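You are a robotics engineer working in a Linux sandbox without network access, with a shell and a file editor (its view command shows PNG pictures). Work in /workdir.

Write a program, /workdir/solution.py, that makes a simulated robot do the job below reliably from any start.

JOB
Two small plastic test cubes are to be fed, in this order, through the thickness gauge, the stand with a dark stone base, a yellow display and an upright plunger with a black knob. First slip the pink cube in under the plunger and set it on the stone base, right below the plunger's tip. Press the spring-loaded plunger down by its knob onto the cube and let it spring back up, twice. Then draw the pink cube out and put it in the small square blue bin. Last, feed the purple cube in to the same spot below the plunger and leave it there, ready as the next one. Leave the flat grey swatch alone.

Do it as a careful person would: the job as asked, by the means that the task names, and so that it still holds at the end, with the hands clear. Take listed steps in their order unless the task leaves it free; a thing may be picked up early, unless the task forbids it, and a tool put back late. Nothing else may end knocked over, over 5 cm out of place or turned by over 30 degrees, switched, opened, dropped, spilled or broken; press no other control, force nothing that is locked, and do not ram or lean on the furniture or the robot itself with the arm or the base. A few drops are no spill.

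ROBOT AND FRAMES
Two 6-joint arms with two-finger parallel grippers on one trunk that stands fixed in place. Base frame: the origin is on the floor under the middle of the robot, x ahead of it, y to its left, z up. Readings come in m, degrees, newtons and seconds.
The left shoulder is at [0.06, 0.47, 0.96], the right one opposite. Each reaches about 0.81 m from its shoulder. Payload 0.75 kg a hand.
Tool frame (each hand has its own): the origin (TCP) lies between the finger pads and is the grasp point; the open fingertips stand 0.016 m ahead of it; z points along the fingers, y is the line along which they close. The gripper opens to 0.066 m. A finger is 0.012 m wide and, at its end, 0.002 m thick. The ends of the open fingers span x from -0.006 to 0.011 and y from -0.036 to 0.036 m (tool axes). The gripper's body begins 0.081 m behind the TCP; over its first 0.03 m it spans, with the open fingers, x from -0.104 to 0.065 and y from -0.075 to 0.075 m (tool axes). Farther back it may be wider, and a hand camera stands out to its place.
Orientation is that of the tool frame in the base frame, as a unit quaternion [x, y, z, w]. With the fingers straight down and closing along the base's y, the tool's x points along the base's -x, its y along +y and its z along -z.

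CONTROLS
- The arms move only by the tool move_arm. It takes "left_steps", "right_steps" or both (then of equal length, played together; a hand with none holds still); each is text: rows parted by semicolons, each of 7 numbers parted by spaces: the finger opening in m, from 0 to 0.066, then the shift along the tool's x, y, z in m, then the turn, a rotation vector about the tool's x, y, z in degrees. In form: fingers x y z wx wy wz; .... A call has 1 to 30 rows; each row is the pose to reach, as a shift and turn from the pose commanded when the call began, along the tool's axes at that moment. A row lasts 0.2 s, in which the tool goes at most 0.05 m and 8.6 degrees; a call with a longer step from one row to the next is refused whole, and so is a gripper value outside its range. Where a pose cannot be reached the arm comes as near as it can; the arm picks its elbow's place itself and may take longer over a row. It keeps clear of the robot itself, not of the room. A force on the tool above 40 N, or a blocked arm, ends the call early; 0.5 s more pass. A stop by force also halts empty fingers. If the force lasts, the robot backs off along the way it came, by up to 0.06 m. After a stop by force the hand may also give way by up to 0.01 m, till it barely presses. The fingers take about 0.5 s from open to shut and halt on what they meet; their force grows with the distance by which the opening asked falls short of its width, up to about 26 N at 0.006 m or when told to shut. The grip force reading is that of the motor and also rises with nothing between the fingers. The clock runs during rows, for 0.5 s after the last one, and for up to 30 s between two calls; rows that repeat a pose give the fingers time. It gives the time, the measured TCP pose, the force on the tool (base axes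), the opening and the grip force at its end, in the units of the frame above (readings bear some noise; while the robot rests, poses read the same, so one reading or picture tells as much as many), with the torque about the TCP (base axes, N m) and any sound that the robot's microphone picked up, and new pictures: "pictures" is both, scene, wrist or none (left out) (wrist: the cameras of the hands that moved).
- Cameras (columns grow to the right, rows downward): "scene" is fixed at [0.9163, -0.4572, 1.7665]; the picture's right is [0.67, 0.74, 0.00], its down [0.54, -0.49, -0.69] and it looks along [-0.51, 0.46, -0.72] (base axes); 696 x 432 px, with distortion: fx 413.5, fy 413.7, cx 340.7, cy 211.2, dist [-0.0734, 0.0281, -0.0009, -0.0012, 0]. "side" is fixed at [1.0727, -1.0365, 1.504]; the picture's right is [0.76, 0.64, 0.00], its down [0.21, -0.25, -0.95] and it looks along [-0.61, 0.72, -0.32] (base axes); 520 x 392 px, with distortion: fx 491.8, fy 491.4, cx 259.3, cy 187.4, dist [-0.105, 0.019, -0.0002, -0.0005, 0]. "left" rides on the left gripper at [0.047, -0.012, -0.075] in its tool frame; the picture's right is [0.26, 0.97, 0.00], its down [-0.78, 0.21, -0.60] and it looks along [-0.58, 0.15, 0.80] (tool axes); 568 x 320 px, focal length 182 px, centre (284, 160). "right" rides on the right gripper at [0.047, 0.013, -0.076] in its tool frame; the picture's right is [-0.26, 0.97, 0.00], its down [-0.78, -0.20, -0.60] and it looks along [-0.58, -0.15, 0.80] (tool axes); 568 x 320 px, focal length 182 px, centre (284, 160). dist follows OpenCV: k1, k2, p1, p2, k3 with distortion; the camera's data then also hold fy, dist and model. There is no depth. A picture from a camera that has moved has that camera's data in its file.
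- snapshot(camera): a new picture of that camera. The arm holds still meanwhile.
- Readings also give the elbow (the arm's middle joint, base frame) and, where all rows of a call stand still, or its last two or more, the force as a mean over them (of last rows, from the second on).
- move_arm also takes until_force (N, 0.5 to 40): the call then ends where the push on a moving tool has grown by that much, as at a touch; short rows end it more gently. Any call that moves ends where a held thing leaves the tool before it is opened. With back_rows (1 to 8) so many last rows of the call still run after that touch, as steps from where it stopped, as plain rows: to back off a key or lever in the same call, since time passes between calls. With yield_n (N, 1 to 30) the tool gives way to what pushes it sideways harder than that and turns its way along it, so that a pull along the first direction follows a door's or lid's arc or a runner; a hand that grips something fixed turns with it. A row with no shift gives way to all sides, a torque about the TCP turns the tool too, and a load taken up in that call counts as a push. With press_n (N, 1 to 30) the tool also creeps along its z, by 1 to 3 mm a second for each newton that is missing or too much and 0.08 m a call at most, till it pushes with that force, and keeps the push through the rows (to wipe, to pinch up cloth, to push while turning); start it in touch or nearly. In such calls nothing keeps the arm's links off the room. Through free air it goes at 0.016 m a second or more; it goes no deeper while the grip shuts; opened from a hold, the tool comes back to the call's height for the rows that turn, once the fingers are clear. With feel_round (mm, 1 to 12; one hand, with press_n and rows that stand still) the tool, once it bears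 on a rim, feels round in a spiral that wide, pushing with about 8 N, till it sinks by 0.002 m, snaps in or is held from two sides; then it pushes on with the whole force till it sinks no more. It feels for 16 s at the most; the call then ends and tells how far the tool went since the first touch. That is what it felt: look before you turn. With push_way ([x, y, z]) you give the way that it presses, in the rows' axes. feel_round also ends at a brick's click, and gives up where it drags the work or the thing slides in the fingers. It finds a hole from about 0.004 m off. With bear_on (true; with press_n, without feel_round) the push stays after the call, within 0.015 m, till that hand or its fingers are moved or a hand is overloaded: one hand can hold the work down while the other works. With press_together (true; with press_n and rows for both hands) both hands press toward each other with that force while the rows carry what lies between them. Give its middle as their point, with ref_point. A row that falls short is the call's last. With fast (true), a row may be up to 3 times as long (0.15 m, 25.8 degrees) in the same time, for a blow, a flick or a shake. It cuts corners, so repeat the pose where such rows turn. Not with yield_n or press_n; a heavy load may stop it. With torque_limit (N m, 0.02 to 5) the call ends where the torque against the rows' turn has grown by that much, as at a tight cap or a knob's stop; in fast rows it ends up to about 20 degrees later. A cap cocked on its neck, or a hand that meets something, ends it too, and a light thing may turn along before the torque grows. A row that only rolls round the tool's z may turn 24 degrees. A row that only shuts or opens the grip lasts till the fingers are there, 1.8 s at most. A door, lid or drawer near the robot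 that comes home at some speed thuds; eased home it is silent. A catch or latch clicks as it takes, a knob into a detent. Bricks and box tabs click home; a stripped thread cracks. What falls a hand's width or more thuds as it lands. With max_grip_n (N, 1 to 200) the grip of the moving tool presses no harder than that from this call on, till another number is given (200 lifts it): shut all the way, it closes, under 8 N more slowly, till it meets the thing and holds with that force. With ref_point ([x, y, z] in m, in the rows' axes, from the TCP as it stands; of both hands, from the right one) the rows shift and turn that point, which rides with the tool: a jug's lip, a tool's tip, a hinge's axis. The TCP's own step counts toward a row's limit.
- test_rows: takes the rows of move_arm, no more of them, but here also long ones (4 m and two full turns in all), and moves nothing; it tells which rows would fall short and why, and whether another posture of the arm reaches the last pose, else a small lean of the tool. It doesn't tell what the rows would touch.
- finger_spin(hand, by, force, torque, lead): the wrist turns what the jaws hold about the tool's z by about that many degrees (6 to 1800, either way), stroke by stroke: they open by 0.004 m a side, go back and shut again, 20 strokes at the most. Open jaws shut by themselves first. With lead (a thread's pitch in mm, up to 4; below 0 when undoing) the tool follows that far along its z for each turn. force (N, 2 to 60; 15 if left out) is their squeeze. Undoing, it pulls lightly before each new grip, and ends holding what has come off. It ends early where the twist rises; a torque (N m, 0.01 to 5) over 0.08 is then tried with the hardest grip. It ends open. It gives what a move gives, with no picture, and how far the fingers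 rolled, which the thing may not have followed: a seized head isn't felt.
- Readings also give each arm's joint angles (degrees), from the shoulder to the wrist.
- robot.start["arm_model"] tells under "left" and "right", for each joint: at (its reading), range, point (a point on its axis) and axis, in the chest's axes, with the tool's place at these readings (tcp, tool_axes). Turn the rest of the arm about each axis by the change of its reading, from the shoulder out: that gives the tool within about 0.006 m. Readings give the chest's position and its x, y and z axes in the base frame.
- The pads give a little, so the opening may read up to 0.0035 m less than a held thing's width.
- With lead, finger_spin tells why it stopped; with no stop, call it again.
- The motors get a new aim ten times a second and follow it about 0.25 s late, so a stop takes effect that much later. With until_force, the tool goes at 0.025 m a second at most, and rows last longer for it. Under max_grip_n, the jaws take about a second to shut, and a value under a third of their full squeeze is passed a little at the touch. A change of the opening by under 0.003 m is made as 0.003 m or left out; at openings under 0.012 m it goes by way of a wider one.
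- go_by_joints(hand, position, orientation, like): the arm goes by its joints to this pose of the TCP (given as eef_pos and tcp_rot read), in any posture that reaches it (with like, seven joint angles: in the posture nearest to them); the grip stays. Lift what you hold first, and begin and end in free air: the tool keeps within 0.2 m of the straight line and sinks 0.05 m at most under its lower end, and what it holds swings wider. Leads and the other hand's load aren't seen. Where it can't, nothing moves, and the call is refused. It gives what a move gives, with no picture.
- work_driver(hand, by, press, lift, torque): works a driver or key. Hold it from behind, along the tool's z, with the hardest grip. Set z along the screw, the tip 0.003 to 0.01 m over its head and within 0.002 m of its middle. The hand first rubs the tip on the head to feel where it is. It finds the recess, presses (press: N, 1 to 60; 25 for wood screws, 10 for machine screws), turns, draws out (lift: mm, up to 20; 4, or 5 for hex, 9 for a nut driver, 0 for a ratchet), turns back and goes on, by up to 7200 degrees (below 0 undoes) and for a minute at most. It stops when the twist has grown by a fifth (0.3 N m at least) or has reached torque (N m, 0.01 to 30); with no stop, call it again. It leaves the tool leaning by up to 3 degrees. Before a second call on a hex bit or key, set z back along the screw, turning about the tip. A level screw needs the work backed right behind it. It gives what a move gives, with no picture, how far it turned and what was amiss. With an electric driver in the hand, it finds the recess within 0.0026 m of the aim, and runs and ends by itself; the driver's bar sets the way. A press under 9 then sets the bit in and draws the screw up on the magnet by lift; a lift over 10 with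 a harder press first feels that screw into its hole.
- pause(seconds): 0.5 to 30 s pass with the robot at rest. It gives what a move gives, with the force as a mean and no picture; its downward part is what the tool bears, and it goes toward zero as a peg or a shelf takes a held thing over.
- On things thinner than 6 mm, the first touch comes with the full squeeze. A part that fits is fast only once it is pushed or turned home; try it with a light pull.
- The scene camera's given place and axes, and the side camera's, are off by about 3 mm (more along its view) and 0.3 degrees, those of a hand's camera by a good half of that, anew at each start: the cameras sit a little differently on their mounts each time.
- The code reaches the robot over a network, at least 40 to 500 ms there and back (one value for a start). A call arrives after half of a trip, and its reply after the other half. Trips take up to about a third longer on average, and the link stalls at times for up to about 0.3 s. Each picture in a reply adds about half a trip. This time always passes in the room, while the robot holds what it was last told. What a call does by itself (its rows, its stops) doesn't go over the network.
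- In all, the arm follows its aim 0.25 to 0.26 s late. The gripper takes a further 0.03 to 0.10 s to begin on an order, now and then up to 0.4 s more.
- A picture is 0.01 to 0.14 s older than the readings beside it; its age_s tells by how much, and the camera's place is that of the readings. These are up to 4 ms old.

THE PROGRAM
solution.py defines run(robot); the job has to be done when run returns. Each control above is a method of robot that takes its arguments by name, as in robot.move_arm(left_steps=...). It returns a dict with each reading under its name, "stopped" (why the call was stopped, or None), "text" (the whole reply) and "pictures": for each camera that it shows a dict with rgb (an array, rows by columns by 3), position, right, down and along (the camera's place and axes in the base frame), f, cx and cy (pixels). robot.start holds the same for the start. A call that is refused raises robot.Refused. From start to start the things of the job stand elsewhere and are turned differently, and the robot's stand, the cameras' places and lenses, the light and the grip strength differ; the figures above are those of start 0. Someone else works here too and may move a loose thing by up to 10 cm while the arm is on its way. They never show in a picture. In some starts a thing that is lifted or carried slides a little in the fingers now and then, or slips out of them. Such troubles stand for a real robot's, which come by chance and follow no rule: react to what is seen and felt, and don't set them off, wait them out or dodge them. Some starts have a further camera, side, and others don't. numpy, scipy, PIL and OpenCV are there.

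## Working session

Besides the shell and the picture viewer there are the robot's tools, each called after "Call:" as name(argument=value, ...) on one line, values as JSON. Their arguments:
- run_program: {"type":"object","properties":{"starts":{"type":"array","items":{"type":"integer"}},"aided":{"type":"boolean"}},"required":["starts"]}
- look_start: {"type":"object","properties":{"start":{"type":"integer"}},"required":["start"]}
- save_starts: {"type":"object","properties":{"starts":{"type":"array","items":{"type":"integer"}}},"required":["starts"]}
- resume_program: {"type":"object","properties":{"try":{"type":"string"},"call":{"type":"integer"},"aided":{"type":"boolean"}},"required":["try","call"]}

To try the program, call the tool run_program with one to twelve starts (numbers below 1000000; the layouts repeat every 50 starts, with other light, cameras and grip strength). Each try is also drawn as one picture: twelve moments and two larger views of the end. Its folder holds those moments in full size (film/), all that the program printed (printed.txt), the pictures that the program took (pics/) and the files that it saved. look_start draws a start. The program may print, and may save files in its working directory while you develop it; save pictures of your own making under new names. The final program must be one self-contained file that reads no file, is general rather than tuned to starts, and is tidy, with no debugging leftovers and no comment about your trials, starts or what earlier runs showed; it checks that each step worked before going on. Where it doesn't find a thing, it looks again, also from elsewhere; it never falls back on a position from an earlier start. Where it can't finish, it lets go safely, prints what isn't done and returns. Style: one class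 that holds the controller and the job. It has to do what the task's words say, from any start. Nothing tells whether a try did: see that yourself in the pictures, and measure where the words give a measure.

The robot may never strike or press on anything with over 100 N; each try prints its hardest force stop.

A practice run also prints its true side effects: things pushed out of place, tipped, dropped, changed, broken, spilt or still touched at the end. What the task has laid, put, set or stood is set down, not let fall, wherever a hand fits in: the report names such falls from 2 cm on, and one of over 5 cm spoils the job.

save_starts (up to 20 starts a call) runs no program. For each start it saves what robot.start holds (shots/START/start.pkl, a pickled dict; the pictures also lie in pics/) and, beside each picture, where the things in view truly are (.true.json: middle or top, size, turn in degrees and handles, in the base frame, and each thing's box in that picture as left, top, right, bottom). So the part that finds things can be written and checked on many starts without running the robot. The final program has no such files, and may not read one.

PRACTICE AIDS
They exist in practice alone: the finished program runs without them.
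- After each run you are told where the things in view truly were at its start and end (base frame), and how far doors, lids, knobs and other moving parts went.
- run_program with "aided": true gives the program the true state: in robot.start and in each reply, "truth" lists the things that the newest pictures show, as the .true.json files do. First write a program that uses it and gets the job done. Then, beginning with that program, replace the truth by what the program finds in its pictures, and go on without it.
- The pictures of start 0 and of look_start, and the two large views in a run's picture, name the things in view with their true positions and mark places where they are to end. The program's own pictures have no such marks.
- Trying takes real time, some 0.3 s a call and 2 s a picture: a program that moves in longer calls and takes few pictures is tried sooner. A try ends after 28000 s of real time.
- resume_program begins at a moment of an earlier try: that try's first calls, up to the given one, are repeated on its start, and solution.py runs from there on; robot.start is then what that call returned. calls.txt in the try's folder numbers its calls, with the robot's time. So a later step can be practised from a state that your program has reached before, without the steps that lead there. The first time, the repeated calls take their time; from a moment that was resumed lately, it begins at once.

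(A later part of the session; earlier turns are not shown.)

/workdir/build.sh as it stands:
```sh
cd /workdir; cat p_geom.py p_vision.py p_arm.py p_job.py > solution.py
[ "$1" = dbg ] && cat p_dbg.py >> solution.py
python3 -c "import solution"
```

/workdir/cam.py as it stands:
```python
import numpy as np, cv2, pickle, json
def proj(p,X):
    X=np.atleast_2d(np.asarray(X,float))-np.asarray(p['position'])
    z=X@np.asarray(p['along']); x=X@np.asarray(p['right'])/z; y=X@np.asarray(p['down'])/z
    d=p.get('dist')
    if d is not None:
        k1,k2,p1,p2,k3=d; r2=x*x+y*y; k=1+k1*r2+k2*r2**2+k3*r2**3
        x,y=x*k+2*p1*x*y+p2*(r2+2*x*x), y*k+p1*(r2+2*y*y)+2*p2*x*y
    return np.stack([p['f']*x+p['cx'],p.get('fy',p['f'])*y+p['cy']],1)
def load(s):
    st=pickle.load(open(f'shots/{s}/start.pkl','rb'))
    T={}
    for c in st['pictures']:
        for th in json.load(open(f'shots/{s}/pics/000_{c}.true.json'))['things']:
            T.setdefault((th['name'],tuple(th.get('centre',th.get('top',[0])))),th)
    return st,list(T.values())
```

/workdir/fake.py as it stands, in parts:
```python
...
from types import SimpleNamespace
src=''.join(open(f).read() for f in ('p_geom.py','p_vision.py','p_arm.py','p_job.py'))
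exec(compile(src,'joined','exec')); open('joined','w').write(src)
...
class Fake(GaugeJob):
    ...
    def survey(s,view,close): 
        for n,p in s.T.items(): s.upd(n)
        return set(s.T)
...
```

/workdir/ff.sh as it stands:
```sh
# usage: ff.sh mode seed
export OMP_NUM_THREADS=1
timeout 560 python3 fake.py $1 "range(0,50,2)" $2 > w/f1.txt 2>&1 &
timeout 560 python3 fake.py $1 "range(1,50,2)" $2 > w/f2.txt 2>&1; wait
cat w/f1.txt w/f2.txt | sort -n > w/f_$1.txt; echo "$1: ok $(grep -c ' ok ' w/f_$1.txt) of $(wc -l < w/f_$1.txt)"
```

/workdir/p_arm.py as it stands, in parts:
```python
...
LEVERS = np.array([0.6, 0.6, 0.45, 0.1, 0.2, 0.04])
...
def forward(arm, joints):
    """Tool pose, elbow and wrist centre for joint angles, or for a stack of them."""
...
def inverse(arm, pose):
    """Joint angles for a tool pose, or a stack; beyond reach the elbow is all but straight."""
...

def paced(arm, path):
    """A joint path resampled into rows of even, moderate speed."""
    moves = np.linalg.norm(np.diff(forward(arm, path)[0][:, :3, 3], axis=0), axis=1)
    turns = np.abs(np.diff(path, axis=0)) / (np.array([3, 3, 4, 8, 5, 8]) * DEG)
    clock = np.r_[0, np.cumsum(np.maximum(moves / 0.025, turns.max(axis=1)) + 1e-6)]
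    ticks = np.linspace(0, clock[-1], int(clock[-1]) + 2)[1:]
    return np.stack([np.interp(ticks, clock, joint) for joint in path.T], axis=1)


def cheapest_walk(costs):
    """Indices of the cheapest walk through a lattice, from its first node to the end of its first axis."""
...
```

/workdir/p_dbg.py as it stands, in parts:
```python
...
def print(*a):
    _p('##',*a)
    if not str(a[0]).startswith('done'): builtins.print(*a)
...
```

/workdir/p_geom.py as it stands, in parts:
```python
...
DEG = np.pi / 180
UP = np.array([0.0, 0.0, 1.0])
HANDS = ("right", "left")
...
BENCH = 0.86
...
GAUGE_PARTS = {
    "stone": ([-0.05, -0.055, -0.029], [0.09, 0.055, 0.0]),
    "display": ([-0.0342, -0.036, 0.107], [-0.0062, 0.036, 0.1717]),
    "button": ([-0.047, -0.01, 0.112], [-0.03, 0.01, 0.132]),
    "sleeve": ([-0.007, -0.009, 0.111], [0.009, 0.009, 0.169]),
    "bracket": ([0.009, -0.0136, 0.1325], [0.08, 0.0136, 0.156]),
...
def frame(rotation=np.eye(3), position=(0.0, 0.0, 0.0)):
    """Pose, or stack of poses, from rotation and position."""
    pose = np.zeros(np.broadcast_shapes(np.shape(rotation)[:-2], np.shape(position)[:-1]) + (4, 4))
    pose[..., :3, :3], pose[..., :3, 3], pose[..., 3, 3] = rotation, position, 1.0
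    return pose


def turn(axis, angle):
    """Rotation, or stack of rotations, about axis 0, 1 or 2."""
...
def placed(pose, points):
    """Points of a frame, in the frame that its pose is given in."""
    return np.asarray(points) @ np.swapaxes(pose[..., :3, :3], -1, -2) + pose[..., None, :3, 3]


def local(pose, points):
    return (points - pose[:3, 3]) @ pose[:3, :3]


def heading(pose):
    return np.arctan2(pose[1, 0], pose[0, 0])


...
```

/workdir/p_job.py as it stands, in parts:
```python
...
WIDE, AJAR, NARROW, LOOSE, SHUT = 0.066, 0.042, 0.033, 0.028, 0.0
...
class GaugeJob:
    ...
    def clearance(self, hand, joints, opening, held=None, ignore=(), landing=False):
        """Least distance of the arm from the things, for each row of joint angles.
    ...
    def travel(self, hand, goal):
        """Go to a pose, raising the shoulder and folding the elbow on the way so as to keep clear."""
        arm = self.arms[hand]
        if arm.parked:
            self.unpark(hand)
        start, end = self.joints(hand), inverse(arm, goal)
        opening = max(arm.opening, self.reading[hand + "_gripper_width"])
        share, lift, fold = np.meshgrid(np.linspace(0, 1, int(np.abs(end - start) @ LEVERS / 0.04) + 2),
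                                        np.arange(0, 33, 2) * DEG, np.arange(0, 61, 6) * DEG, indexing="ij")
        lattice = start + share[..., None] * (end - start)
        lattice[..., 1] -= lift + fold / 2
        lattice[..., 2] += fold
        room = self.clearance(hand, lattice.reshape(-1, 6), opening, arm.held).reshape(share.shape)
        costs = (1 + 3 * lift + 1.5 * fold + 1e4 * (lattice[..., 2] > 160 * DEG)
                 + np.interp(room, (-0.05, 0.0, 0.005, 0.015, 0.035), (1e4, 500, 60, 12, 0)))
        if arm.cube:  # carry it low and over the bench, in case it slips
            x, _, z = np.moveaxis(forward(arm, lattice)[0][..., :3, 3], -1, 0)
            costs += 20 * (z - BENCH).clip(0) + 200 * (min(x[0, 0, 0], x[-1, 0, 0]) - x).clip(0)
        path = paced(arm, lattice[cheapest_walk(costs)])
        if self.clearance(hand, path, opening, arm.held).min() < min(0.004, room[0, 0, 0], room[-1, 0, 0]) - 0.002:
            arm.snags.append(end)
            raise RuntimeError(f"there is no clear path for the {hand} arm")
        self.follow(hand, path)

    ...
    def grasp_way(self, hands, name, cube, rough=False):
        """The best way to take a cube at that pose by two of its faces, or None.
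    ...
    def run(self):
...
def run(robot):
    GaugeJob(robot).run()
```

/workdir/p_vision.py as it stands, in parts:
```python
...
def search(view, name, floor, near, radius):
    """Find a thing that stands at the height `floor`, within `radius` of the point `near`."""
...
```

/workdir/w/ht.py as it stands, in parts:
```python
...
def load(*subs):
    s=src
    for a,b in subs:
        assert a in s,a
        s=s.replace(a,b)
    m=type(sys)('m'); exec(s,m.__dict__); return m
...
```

```bash
cd /workdir && cat > w/carry.py <<'EOF'
import sys,pickle
sys.argv=[sys.argv[0]]+sys.argv[1:]
sys.path.insert(0,'.')
import fake
from fake import *
fake.print=lambda *a:None
class C(Fake):
    def send(s,hand,aims,rest=1):
        arm=s.arms[hand]
        if arm.cube and len(aims):
            P=forward(arm,np.array(aims))[0][:,:3,3]
            g=frame(turn(2,heading(s.T['gauge'])),s.T['gauge'][:3,3]*[1,1,0]+BENCH*UP)
            s.paths.append((arm.cube,s.presses,local(g,P)))
        super().send(hand,aims,rest)
out={}
for n in eval(sys.argv[1]):
    j=C(n,'none'); j.paths=[]; j.run()
    g=frame(turn(2,heading(j.T['gauge'])),j.T['gauge'][:3,3]*[1,1,0]+BENCH*UP)
    out[n]=(j.paths,local(g,j.T['bin'][:3,3]))
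pickle.dump(out,open(sys.argv[2],'wb'))
EOF
cat > w/carryplot.py <<'EOF'
import pickle,numpy as np,cv2
D={**pickle.load(open('w/c1.pkl','rb')),**pickle.load(open('w/c2.pkl','rb'))}
im=np.full((900,1500,3),255,np.uint8)
def px(p,k): return (int(k*500+150-p[1]*1100),int(500-p[0]*1500*1100/1500))
stat={0:[],1:[],2:[]}
for k in range(3):
    for e in (1,-1): cv2.line(im,px((-.25,-.012),k),px((-.25+.3,-.012+e*.3),k),(0,0,0),1)
    cv2.rectangle(im,px((-.05,-.055),k),px((.09,.055),k),(0,0,0),1)
for n,(paths,b) in D.items():
    allp={0:[],1:[],2:[]}
    for name,pr,P in paths:
        k=2 if name=='purple' else 1 if pr else 0
        allp[k].append(P)
    for k in allp:
        P=np.vstack(allp[k]); m=(P[:,0]+.25-np.abs(P[:,1]+.012))/2**.5
        stat[k].append((m.min(),P[:,2].max(),(m<.07).mean()))
        for a,c in zip(P,P[1:]):
            h=np.clip(a[2]/.12,0,1); cv2.line(im,px(a,k),px(c,k),(int(255*(1-h)),0,int(255*h)),1,cv2.LINE_AA)
    cv2.circle(im,px(b,1),3,(0,150,0),-1)
for k in stat:
    a=np.array(stat[k]); print(k,'margin pct',np.round(np.percentile(a[:,0],[0,10,50,90])*1000),'top',np.round(np.percentile(a[:,1],[10,50,90,100])*1000),'share near edge',a[:,2].mean().round(2))
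cv2.imwrite('w/a.png',im[250:820])
EOF
export OMP_NUM_THREADS=1; python3 w/carry.py "range(0,50,2)" w/c1.pkl & python3 w/carry.py "range(1,50,2)" w/c2.pkl; wait; python3 w/carryplot.py
```

```text
0 margin pct [-23.   2.  41.  63.] top [ 72.  76.  90. 107.] share near edge 0.34
1 margin pct [-68. -42.  14.  42.] top [ 84.  93. 104. 340.] share near edge 0.43
2 margin pct [-18.   1.  31.  65.] top [ 72.  74.  90. 118.] share near edge 0.3
```

View /workdir/w/a.png

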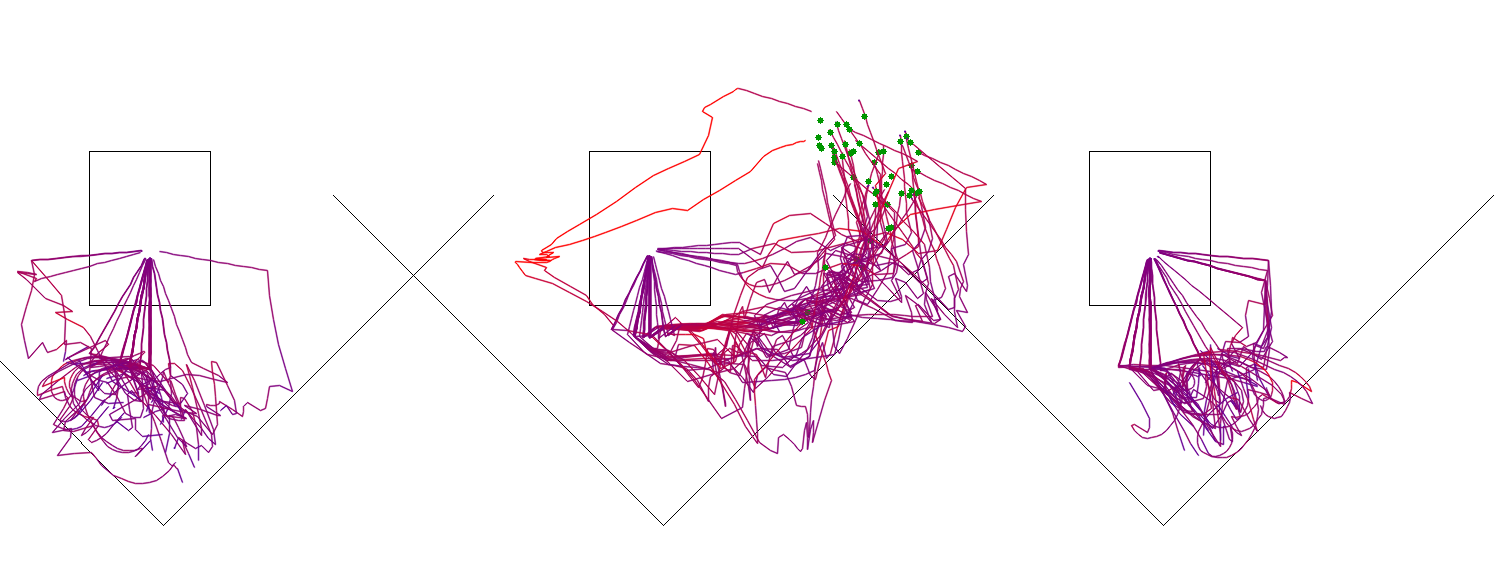

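```bash
cd /workdir && cp p_job.py w/p_job_before_carry.py && cp p_arm.py w/p_arm_before_carry.py && python3 - <<'EOF'
s=open('p_arm.py').read()
s=s.replace('''def paced(arm, path):''','''def straightened(arm, path):
    """A joint path with the first three joints changed so that the tool point keeps to a straight line."""
    line = np.linspace(*forward(arm, path[[0, -1]])[0][:, :3, 3], len(path))
    for _ in range(12):
        path = path + (inverse(arm, frame(forward(arm, path)[0][:, :3, :3], line)) - path) * [0.5, 0.5, 0.5, 0, 0, 0]
    return path


def paced(arm, path):''')
open('p_arm.py','w').write(s)
s=open('p_job.py').read()
old=s[s.index("        share, lift, fold = np.meshgrid("):s.index("        path = paced(arm, lattice[cheapest_walk(costs)])")]
new='''        line = np.linspace(start, end, int(np.abs(end - start) @ LEVERS / 0.04) + 2)
        if arm.cube:
            line = straightened(arm, line)
        lift, fold = np.meshgrid(np.arange(0, 33, 2) * DEG, np.arange(0, 61, 6) * DEG, indexing="ij")
        lattice = line[:, None, None] + lift[..., None] * [0, -1, 0, 0, 0, 0] + fold[..., None] * [0, -0.5, 1, 0, 0, 0]
        room = self.clearance(hand, lattice.reshape(-1, 6), opening, arm.held).reshape(lattice.shape[:3])
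        costs = (1 + 3 * lift + 1.5 * fold + 1e4 * (lattice[..., 2] > 160 * DEG)
                 + np.interp(room, (-0.05, 0.0, 0.005, 0.015, 0.035), (1e4, 500, 60, 12, 0)))
        if arm.cube:  # carry it low and near the gauge, so that it stays on the bench if it slips
            x, y, z = np.moveaxis(local(self.things["gauge"], forward(arm, lattice)[0][..., :3, 3]), -1, 0)
            costs += 60 * z.clip(0) + 150 * (np.hypot(x, y) - 0.1).clip(0)
'''
s=s.replace(old,new)
open('p_job.py','w').write(s)
EOF
export OMP_NUM_THREADS=1; python3 w/carry.py "range(0,50,2)" w/c1.pkl & python3 w/carry.py "range(1,50,2)" w/c2.pkl; wait; python3 w/carryplot.py
```

```text
0 margin pct [-1. 16. 44. 66.] top [ 72.  72.  96. 124.] share near edge 0.29
1 margin pct [-20.   3.  31.  56.] top [ 86. 104. 120. 304.] share near edge 0.34
2 margin pct [ 3. 17. 39. 77.] top [ 72.  74.  97. 134.] share near edge 0.22
```

View /workdir/w/a.png

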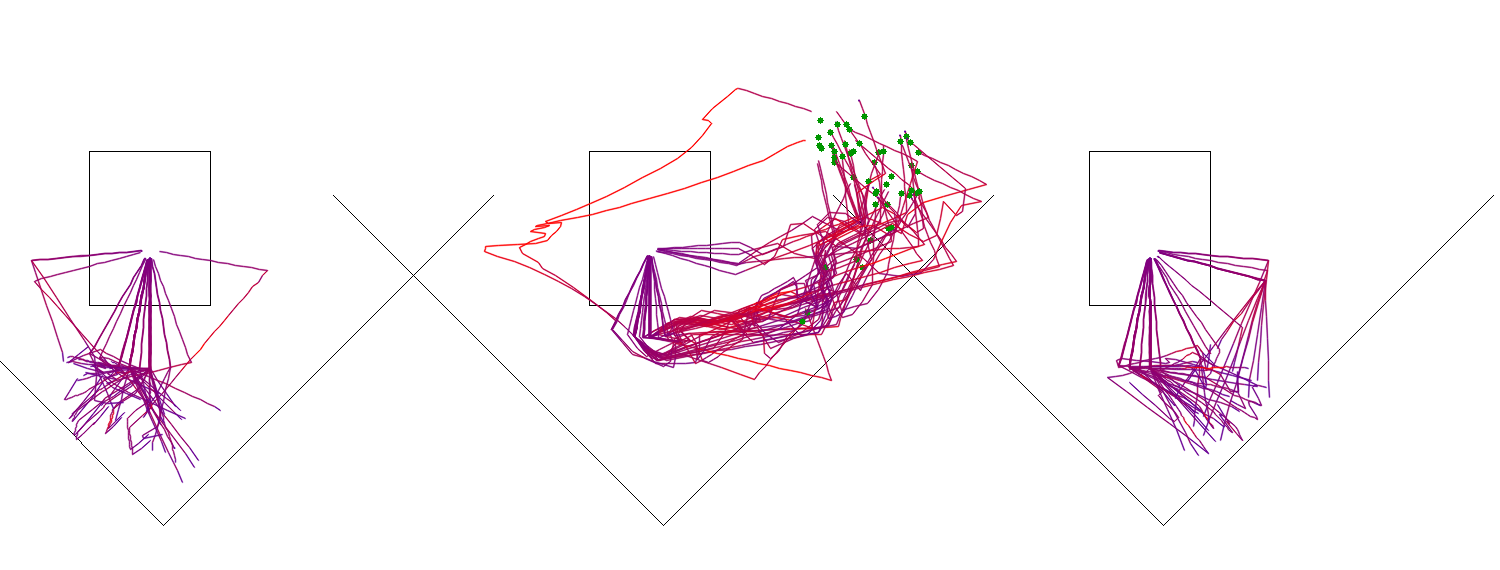

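```bash
cd /workdir && cp w/f_none.txt w/f_none_old.txt; sh ff.sh none 0; python3 - <<'EOF'
import re
def rd(f): return {int(l.split()[0]):l for l in open(f)}
a,b=rd('w/f_none_old.txt'),rd('w/f_none.txt')
for n in b:
    ea,eb=(int(re.search(r' el(\d+)',x[n]).group(1)) for x in (a,b)); ra,rb=(int(re.search(r'room(-?\d+)',x[n]).group(1)) for x in (a,b))
    if eb<ea-2 and eb<55 or rb<3 or b[n].strip()[-1]!='|' or 'top1.2' in b[n] and 0: print(ea,ra,b[n].strip())
EOF
sh ff.sh stone 0;  grep -v ' ok ' w/f_stone.txt
```

```text
none: ok 50 of 50
46 4 28 ok  171s L37 cpu12 room5 el40 top1.18 x0.34 Ri Ri fall38 Ru |
Still running in the background as job /tmp/bash_jobs.1000/a870cf7e8976 (pid 6291).
```

```bash
cd /workdir && cat /tmp/bash_jobs.1000/a870cf7e8976/stdout; grep -o 'el[0-9]*' w/f_none.txt | sort | uniq -c | sort -k2 | head -12; grep -o 'fall[0-9]*' w/f_none.txt | sort | uniq -c; cat sm.py
```

```text
none: ok 50 of 50
46 4 28 ok  171s L37 cpu12 room5 el40 top1.18 x0.34 Ri Ri fall38 Ru |
stone: ok 46 of 50
10 FAIL 143s L61 cpu24 room10 el49 top1.18 x0.36 Ri Ri @79,-33 | ['no hand can take the pink cube where it has to go']
22 FAIL 164s L64 cpu27 room10 el58 top1.18 x0.39 Ri Ri @59,-31 | ['no hand can take the pink cube where it has to go']
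25 FAIL 160s L64 cpu21 room7 el62 top1.18 x0.41 Li Ri @64,-40 | ['no hand can take the pink cube where it has to go']
47 FAIL 158s L61 cpu34 room13 el76 top1.18 x0.34 Li Li @49,-34 | ['no hand can take the pink cube where it has to go']
      1 el40
      1 el42
      1 el44
      6 el49
      4 el50
      3 el51
      3 el53
      3 el54
      2 el55
      1 el56
      3 el57
      1 el58
      3 fall12
      3 fall15
      1 fall17
      2 fall20
      1 fall23
      1 fall27
      2 fall28
      1 fall30
      1 fall31
      4 fall32
      3 fall38
import sys,re,glob,numpy as np
for d in sorted(glob.glob(f'runs/{sys.argv[1]}_start*'),key=lambda s:int(s.split('start')[1])):
    L=open(d+'/dbg.txt').read().split('\n'); o=[]; last={}; F=0; t='0'; held=None; lift=None
    for l in L:
        m=re.match(r'\[(\d+)\]',l)
        if m: t=m.group(1)
        m=re.search(r' F \[(.*?)\]',l)
        if m: F=max(F,np.linalg.norm(eval(m.group(1))))
        if ' look ' in l:
            h=re.search(r'held \[(.*?)\] p(-?\d+)',l)
            if h:
                v=np.array(eval(h.group(1))); 
                if held is not None and (np.linalg.norm(v-held[0])>2.5 or abs(int(h.group(2))-held[1])>6): o.append(f'slide{(v-held[0]).round().tolist()}/{int(h.group(2))-held[1]}@{t}')
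                held=(v,int(h.group(2))); last['H']=1
            for n,p in re.findall(r'(pink|purple|bin|gauge) \[(.*?)\]',l):
                p=np.array(eval(p))
                if n in last and np.linalg.norm(p-last[n])>15 and not (n!='bin' and n!='gauge' and last.get('H')): o.append(f'MOVED-{n}{(p-last[n]).round().astype(int).tolist()}@{t}')
                last[n]=p
            if not h and 'scene' not in l and 'side' not in l and last.get('H') and held is not None and 'w 0.01' not in prev: last.pop('H'); held=None
            if 'LOST' in l: o.append('LOST'+re.search(r"LOST \{(.*?)\}",l).group(1)+'@'+t)
        if ' w 0.' in l: prev=l
        if l.startswith('## off_spot'): o.append(l.split()[2][:2]+l.split()[3])
        elif l.startswith('## done'): o.append('|')
        elif l.startswith('##'): o.append('<'+l[3:].split(': ',1)[-1][:45]+'@'+t+'>')
        elif 'TEXT' in l: o.append('TEXT@'+t)
        elif 'bin_way' in l: lift=re.search(r"\('(\w)\w+', ([\d.]+)",l)
    print(d.split('/')[1],f'F{F:.0f}',lift and lift.groups(),' '.join(o))
```

```bash
cd /workdir && for r in 008 009 010 011 012 013 014 015; do python3 sm.py $r 2>/dev/null | grep -E 'MOVED|aside|slide' | cut -c1-230; done; ls runs | wc -l
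```

```text
008_start2 F29 ('l', '34.6') pi4.2 <the pink cube isn't right below the tip@64> pi4.4 pi4.0 | pi4.0 pi1.6 | pi1.6 | MOVED-pink[42, 14, -1]@270 <no hand can take the pink cube where it has t@280> <no hand can take the pink cube whe
008_start4 F30 ('l', '27.9') pi1.7 | pi2.0 | pi2.5 | TEXT@182 <stopped in row 2 (left hand): the force on th@182> TEXT@186 <stopped in row 8 (left hand): the force on th@186> | <there is no clear path for the left arm@214> puinf M
009_start4 F33 ('l', '30.4') pi0.9 | pi1.0 | pi1.2 | | slide[1.0, 0.0, 1.0]/9@261 slide[-2.0, -0.0, 0.0]/-9@264 pu1.1 |
009_start5 F28 ('r', '41.3') pi0.7 | pi1.3 | pi1.1 | slide[3.0, -0.0, 1.0]/3@197 | slide[4.0, 0.0, -4.0]/19@252 slide[-5.0, 0.0, 5.0]/-19@255 pu1.1 |
009_start6 F26 ('r', '10.9') pi4.0 | pi4.0 | pi4.2 | slide[3.0, -1.0, 1.0]/13@202 | slide[0.0, -0.0, 2.0]/8@244 pu2.1 |
010_start7 F30 ('r', '18.3') pi1.8 | pi0.8 | pi0.9 | | MOVED-pink[162, 131, -32]@231 LOST'pink'@275 pu2.3 |
010_start9 F23 ('r', '3.6') pi0.4 | pi0.3 | pi0.4 | MOVED-bin[-14, -9, 1]@109 MOVED-bin[12, 10, 0]@113 | pu1.3 |
010_start10 F29 ('r', '17.4') pi1.1 | pi0.5 | pi0.6 | | slide[4.0, 0.0, -4.0]/22@176 slide[-4.0, -0.0, 5.0]/-21@181 pu1.1 |
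010_start13 F28 ('r', '8.3') MOVED-pink[-54, -18, 0]@23 pi1.5 | pi2.1 | pi1.9 | slide[2.0, 0.0, -2.0]/7@182 | MOVED-pink[163, 128, -31]@205 pu0.6 |
011_start14 F32 ('r', '9.8') pi3.5 | pi3.4 | pi4.3 | | LOST'purple'@185 MOVED-purple[-22, 45, 0]@188 slide[2.0, 0.0, -1.0]/41@211 slide[3.0, -0.0, -7.0]/-16@214 pu11.1 <the purple cube isn't right below the tip@233> pu14.2 slide[-
011_start15 F27 ('r', '2.3') pi1.8 | pi1.8 | pi1.9 | | slide[2.0, 0.0, -1.0]/17@211 pu3.0 |
011_start17 F28 ('r', '32.2') slide[2.0, 0.0, 1.0]/27@40 slide[-3.0, 0.0, 2.0]/-27@42 pi2.9 | pi3.4 | pi4.7 | | pu3.9 |
011_start18 F29 ('r', '18.6') MOVED-pink[24, -61, 0]@25 pi1.6 | pi1.2 | pi1.1 | | pu0.9 |
011_start19 F27 ('r', '1.8') pi1.9 | pi1.8 | pi1.9 | MOVED-pink[44, -3, -2]@174 <set aside right@192> | pu0.6 |
011_start21 F30 ('r', '5.0') pi2.2 | pi2.1 | pi2.2 | MOVED-pink[32, -4, -1]@160 <set aside right@181> | pu2.6 |
011_start22 F28 ('r', '26.4') slide[3.0, 0.0, -2.0]/25@40 slide[-3.0, 0.0, 2.0]/-25@44 pi2.4 | pi2.8 | pi3.7 | | pu1.6 |
012_start24 F24 ('r', '5.1') pi1.4 | pi0.9 | pi0.8 | | pu2.7 MOVED-purple[15, -24, 0]@225 <the purple cube has been moved@225> MOVED-purple[-14, 25, 0]@232 pu3.1 MOVED-purple[12, -23, 0]@238 <the purple cube has been moved@238> MO
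012_start26 F31 ('r', '24.9') pi2.3 | pi2.1 | pi2.4 | | MOVED-purple[76, -7, 0]@169 pu2.7 |
012_start27 F26 ('r', '7.5') LOST'pink'@25 MOVED-pink[25, -40, 0]@28 pi1.5 | pi1.3 | pi1.4 | | pu2.7 |
012_start29 F29 ('r', '17.5') MOVED-pink[-37, 81, 0]@24 pi1.7 | pi1.2 | pi1.4 | | pu1.4 |
013_start32 F17 None MOVED-pink[19, 49, 0]@33 <no hand can take the pink cube where it has t@41> piinf <no hand can take the pink cube where it has t@51> piinf <no hand can take the pink cube where it has t@61> piinf <no hand can 
013_start36 F32 ('r', '0.3') pi0.8 | pi0.9 | pi0.8 | slide[2.0, 0.0, 0.0]/-1@154 | pu0.5 |
013_start40 F28 ('r', '2.0') pi1.4 | pi1.0 | pi0.8 | | MOVED-purple[66, -53, -1]@228 pu1.4 |
014_start41 F29 ('r', '2.8') pi0.7 | pi0.8 | pi0.7 | | MOVED-pink[26, 138, -32]@212 pu2.0 |
014_start42 F32 ('r', '6.5') pi0.4 | pi0.6 | pi0.7 | LOST'pink'@141 MOVED-pink[32, -2, -1]@141 <set aside right@164> | pu2.4 |
014_start43 F27 ('r', '13.8') MOVED-pink[-69, -70, 0]@22 pi0.7 | pi0.8 | pi0.9 | | pu1.4 |
014_start44 F27 ('r', '19.8') LOST'pink'@22 MOVED-pink[4, -105, 0]@25 pi1.0 | pi1.2 | pi1.4 | | pu1.7 |
014_start47 F33 ('l', '31.5') pi1.4 | pi1.5 | pi1.6 | <there is no clear path for the left arm@149> slide[-1.0, 0.0, -1.0]/-11@161 slide[2.0, -0.0, -0.0]/12@168 | pu2.3 |
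014_start48 F30 ('r', '3.1') MOVED-pink[42, -47, 0]@22 pi3.8 | pi4.8 | pi5.3 | | pu1.3 |
015_start60 F25 ('r', '15.4') <DROP pink [379, 62, 922]@36> <the pink cube slipped out of the fingers@36> piinf pi2.0 | pi1.9 | pi2.1 | slide[3.0, 0.0, 0.0]/1@202 | pu0.4 |
015_start63 F28 ('r', '12.6') pi1.2 | pi1.4 | pi1.5 | slide[3.0, 1.0, -1.0]/-8@196 | <DROP purple [378, -38, 931]@236> <the purple cube slipped out of the fingers@236> <the purple cube is nowhere to be seen@297> <the purple cube i
015_start69 F28 ('r', '2.6') MOVED-pink[35, 53, 0]@27 pi1.2 | pi1.7 | pi2.0 | | pu1.3 |
015_start70 F28 ('r', '0.5') pi1.0 | pi1.0 | pi1.0 | slide[3.0, 0.0, -0.0]/0@140 | pu1.6 |
69
```

```bash
cd /workdir && cat > w/stonechk.py <<'EOF'
import sys
sys.path.insert(0,'.')
import fake
from fake import *
rng=np.random.default_rng(int(sys.argv[2]))
for n in eval(sys.argv[1]):
    j=Fake(n,'none'); j.survey(None,0); g=j.T['gauge']; bad=[]
    for k in range(14):
        while True:
            p=rng.uniform([-.035,-.04],[.075,.04])
            if .03<np.hypot(*p)<.1 and np.hypot(p[0]-.0656,p[1])>.025: break
        c=frame(turn(2,heading(g)+rng.uniform(-.4,.4)),placed(g,[[*p,.01]])[0]); j.things['pink']=c
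        if not j.grasp_way(HANDS,'pink',c) and not j.grasp_way(HANDS,'pink',c,True): bad.append(np.round(p*1000).astype(int).tolist())
    if bad: print(n,bad,flush=True)
EOF
export OMP_NUM_THREADS=1; time (timeout 550 python3 w/stonechk.py "range(0,50,2)" 1 & timeout 550 python3 w/stonechk.py "range(1,50,2)" 2; wait)
```

```text
2 [[37, -6]]
4 [[70, -28]]
5 [[70, -28]]
15 [[63, -26], [69, -36], [72, -32], [65, -31], [60, -38]]
22 [[59, -28], [36, -19]]
25 [[38, -7], [66, -40]]
37 [[55, -29]]
39 [[71, -30]]
47 [[62, -25], [57, -29]]
real	0m52.963s
user	1m42.775s
sys	0m0.339s
```

```bash
cd /workdir && for d in 008_start2 011_start19 011_start21 014_start42; do echo $d; grep -E ' look (left|right)' runs/$d/dbg.txt | grep -o -E '^\[[0-9]+\]|gauge \[[^]]*\]/-?[0-9]+|pink \[[^]]*\]/-?[0-9]+' | tr '\n' ' ' | sed 's/ \[\([0-9]*\)\] /\n\1 /g' | grep pink | python3 -c "
import sys,re,numpy as np
last=None
for l in sys.stdin:
    g=re.search(r'gauge (\[.*?\])/(-?\d+)',l);p=re.search(r'pink (\[.*?\])/(-?\d+)',l)
    if not g: continue
    a=np.radians(int(g.group(2)));d=np.array(eval(p.group(1)))-eval(g.group(1));v=np.array([d[0]*np.cos(a)+d[1]*np.sin(a),-d[0]*np.sin(a)+d[1]*np.cos(a),d[2]])
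    if last is None or np.linalg.norm(v-last)>6: print('  ',l.split()[0],v.round(),(int(p.group(2))-int(g.group(2))+45)%90-45,'gauge',g.group(2))
    last=v
"; done
```

```text
008_start2
   [8] [-113.   57.  -21.] -19 gauge 44
   64 [-5.  1. 12.] -9 gauge 45
   118 [ 2.  3. 10.] -10 gauge 45
   270 [ 40. -21.  10.] -10 gauge 45
011_start19
   23 [-145.   36.  -22.] -31 gauge 0
   67 [-2. -1. 10.] -2 gauge -0
   151 [-8. -5. 11.] -3 gauge 1
   174 [ 38. -10.  10.] -1 gauge 1
   214 [-159.   -2.  -21.] -6 gauge 1
011_start21
   [9] [-145.   -3.  -21.] -18 gauge -1
   60 [-2.  2. 10.] -6 gauge -0
   160 [30. -3. 10.] -6 gauge -0
   197 [-140.  -24.  -21.] 14 gauge -0
014_start42
   [8] [-132.   33.  -21.] 7 gauge -2
   56 [ 0.  0. 10.] -9 gauge -0
   146 [31.  7. 10.] -12 gauge -0
   183 [-125.   20.  -21.] -13 gauge -0
```

```bash
cd /workdir && cat > w/stonechk.py <<'EOF'
import sys,pickle
sys.path.insert(0,'.')
import fake
from fake import *
rng=np.random.default_rng(int(sys.argv[2])); tot=0; nb=0
for n in eval(sys.argv[1]):
    j=Fake(n,'none'); j.survey(None,0); g=j.T['gauge']; bad=[]
    for k in range(24):
        while True:
            p=rng.uniform([20,-35],[55,35])/1000
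            if .03<np.hypot(*p)<.06 and np.hypot(p[0]-.0656,p[1])>.026: break
        y=rng.uniform(-.25,.1)
        c=frame(turn(2,heading(g)+y),placed(g,[[*p,.01]])[0]); j.things['pink']=c; tot+=1
        if not j.grasp_way(HANDS,'pink',c) and not j.grasp_way(HANDS,'pink',c,True): bad.append(np.round(np.r_[p*1000,y/DEG]).astype(int).tolist()); nb+=1
    if bad: print(n,f'hd{heading(g)/DEG:.0f}',bad,flush=True)
print(nb,'of',tot)
EOF
export OMP_NUM_THREADS=1; time (timeout 550 python3 w/stonechk.py "range(0,50,2)" 1 & timeout 550 python3 w/stonechk.py "range(1,50,2)" 2; wait)
```

```text
2 hd45 [[49, -23, -7]]
15 hd45 [[51, -27, -1], [48, -30, 5], [38, -7, -11], [48, -27, -3]]
22 hd45 [[41, -17, -12], [40, -5, -10], [43, -32, -5], [39, -9, 1], [41, -27, -11], [53, -24, -5], [39, -6, -1], [38, -9, -5]]
25 hd45 [[50, -23, -9], [40, -6, -13], [48, -25, -9]]
28 hd45 [[38, -3, -9]]
37 hd45 [[51, -26, -8], [38, -12, -12], [30, -25, -11], [54, -26, -14], [33, -16, -11]]
10 of 600
47 hd45 [[39, -15, -3], [39, -11, -13], [36, -10, -3], [48, -34, 3], [37, -11, -8]]
17 of 600
real	2m34.410s
user	4m52.732s
sys	0m0.339s
```

```bash
cd /workdir && cat > w/stonechk2.py <<'EOF'
import sys,pickle
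sys.path.insert(0,'.')
import fake
from fake import *
cases={2:[[49,-23,-7]],15:[[51,-27,-1],[48,-30,5],[38,-7,-11],[48,-27,-3]],22:[[41,-17,-12],[40,-5,-10],[43,-32,-5],[39,-9,1],[41,-27,-11],[53,-24,-5],[39,-6,-1],[38,-9,-5]],25:[[50,-23,-9],[40,-6,-13],[48,-25,-9]],28:[[38,-3,-9]],37:[[51,-26,-8],[38,-12,-12],[30,-25,-11],[54,-26,-14],[33,-16,-11]],47:[[39,-15,-3],[39,-11,-13],[36,-10,-3],[48,-34,3],[37,-11,-8]]}
mode=sys.argv[1]
bd=fake.box_distance
if 'c' in mode:
    def box_distance(p,box):
        if box is GAUGE_PARTS['column']: return bd(p,([.0656,0,0],[.0656,0,.19]))-.011
        return bd(p,box)
    fake.box_distance=box_distance
if 'l' in mode:
    ch=Fake.choose
    Fake.choose=lambda s,*a,**k: ch(s,*a,**k,least=0.001)
if 'g' in mode:
    fake.GRIPS=fake.GRIPS+((LOOSE,0,0,6),(LOOSE,0,.006,8),(AJAR,.006,0,6),(AJAR,-.006,0,6),(AJAR,.006,.006,8),(AJAR,-.006,.006,8))
if 'h' in mode:
    fake.GRIPS=fake.GRIPS+((NARROW,0,.01,9),(WIDE,.017,.01,10),(WIDE,-.017,.01,10))
out=[]
for n,L in cases.items():
    j=Fake(n,'none'); j.survey(None,0); g=j.T['gauge']
    for x,y,a in L:
        c=frame(turn(2,heading(g)+a*DEG),placed(g,[[x/1000,y/1000,.01]])[0]); j.things['pink']=c
        out.append(bool(j.grasp_way(HANDS,'pink',c,True)))
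print(mode,sum(out),'of',len(out),''.join('.x'[not o] for o in out))
EOF
export OMP_NUM_THREADS=1; for m in "c l" "g h" "cl ch"; do for k in $m; do python3 w/stonechk2.py $k & done; wait; done
```

```text
c 2 of 27 x.xxxxxxxxxxxxxx.xxxxxxxxxx
l 12 of 27 ...x.xx.x.xxx....xx.x.xxxxx
h 12 of 27 ...x.x..x.xxxxx..xx.x.xxx.x
g 5 of 27 x..x.xxxxxxxxxxx.xxxx.xxxxx
cl 15 of 27 ...x.x..x.x.x....xx.x.xx.xx
ch 15 of 27 .....x..x.x.xx...xx.x.xxx.x
```

```bash
cd /workdir && sh build.sh dbg && (sh ff.sh slip 1; grep -v ' ok ' w/f_slip.txt; sh ff.sh bin 1; grep -v ' ok ' w/f_bin.txt; sh ff.sh pink 1; grep -v ' ok ' w/f_pink.txt) > w/ffall.txt 2>&1 &
sleep 2; cd /workdir; tail -3 solution.py
```

```text
    try: Dbg(robot).run()
    except Exception: print(traceback.format_exc())
    finally: pickle.dump(_LOG,open('log.pkl','wb')); open('dbg.txt','w').write('\n'.join(_TXT)+'\n')
```

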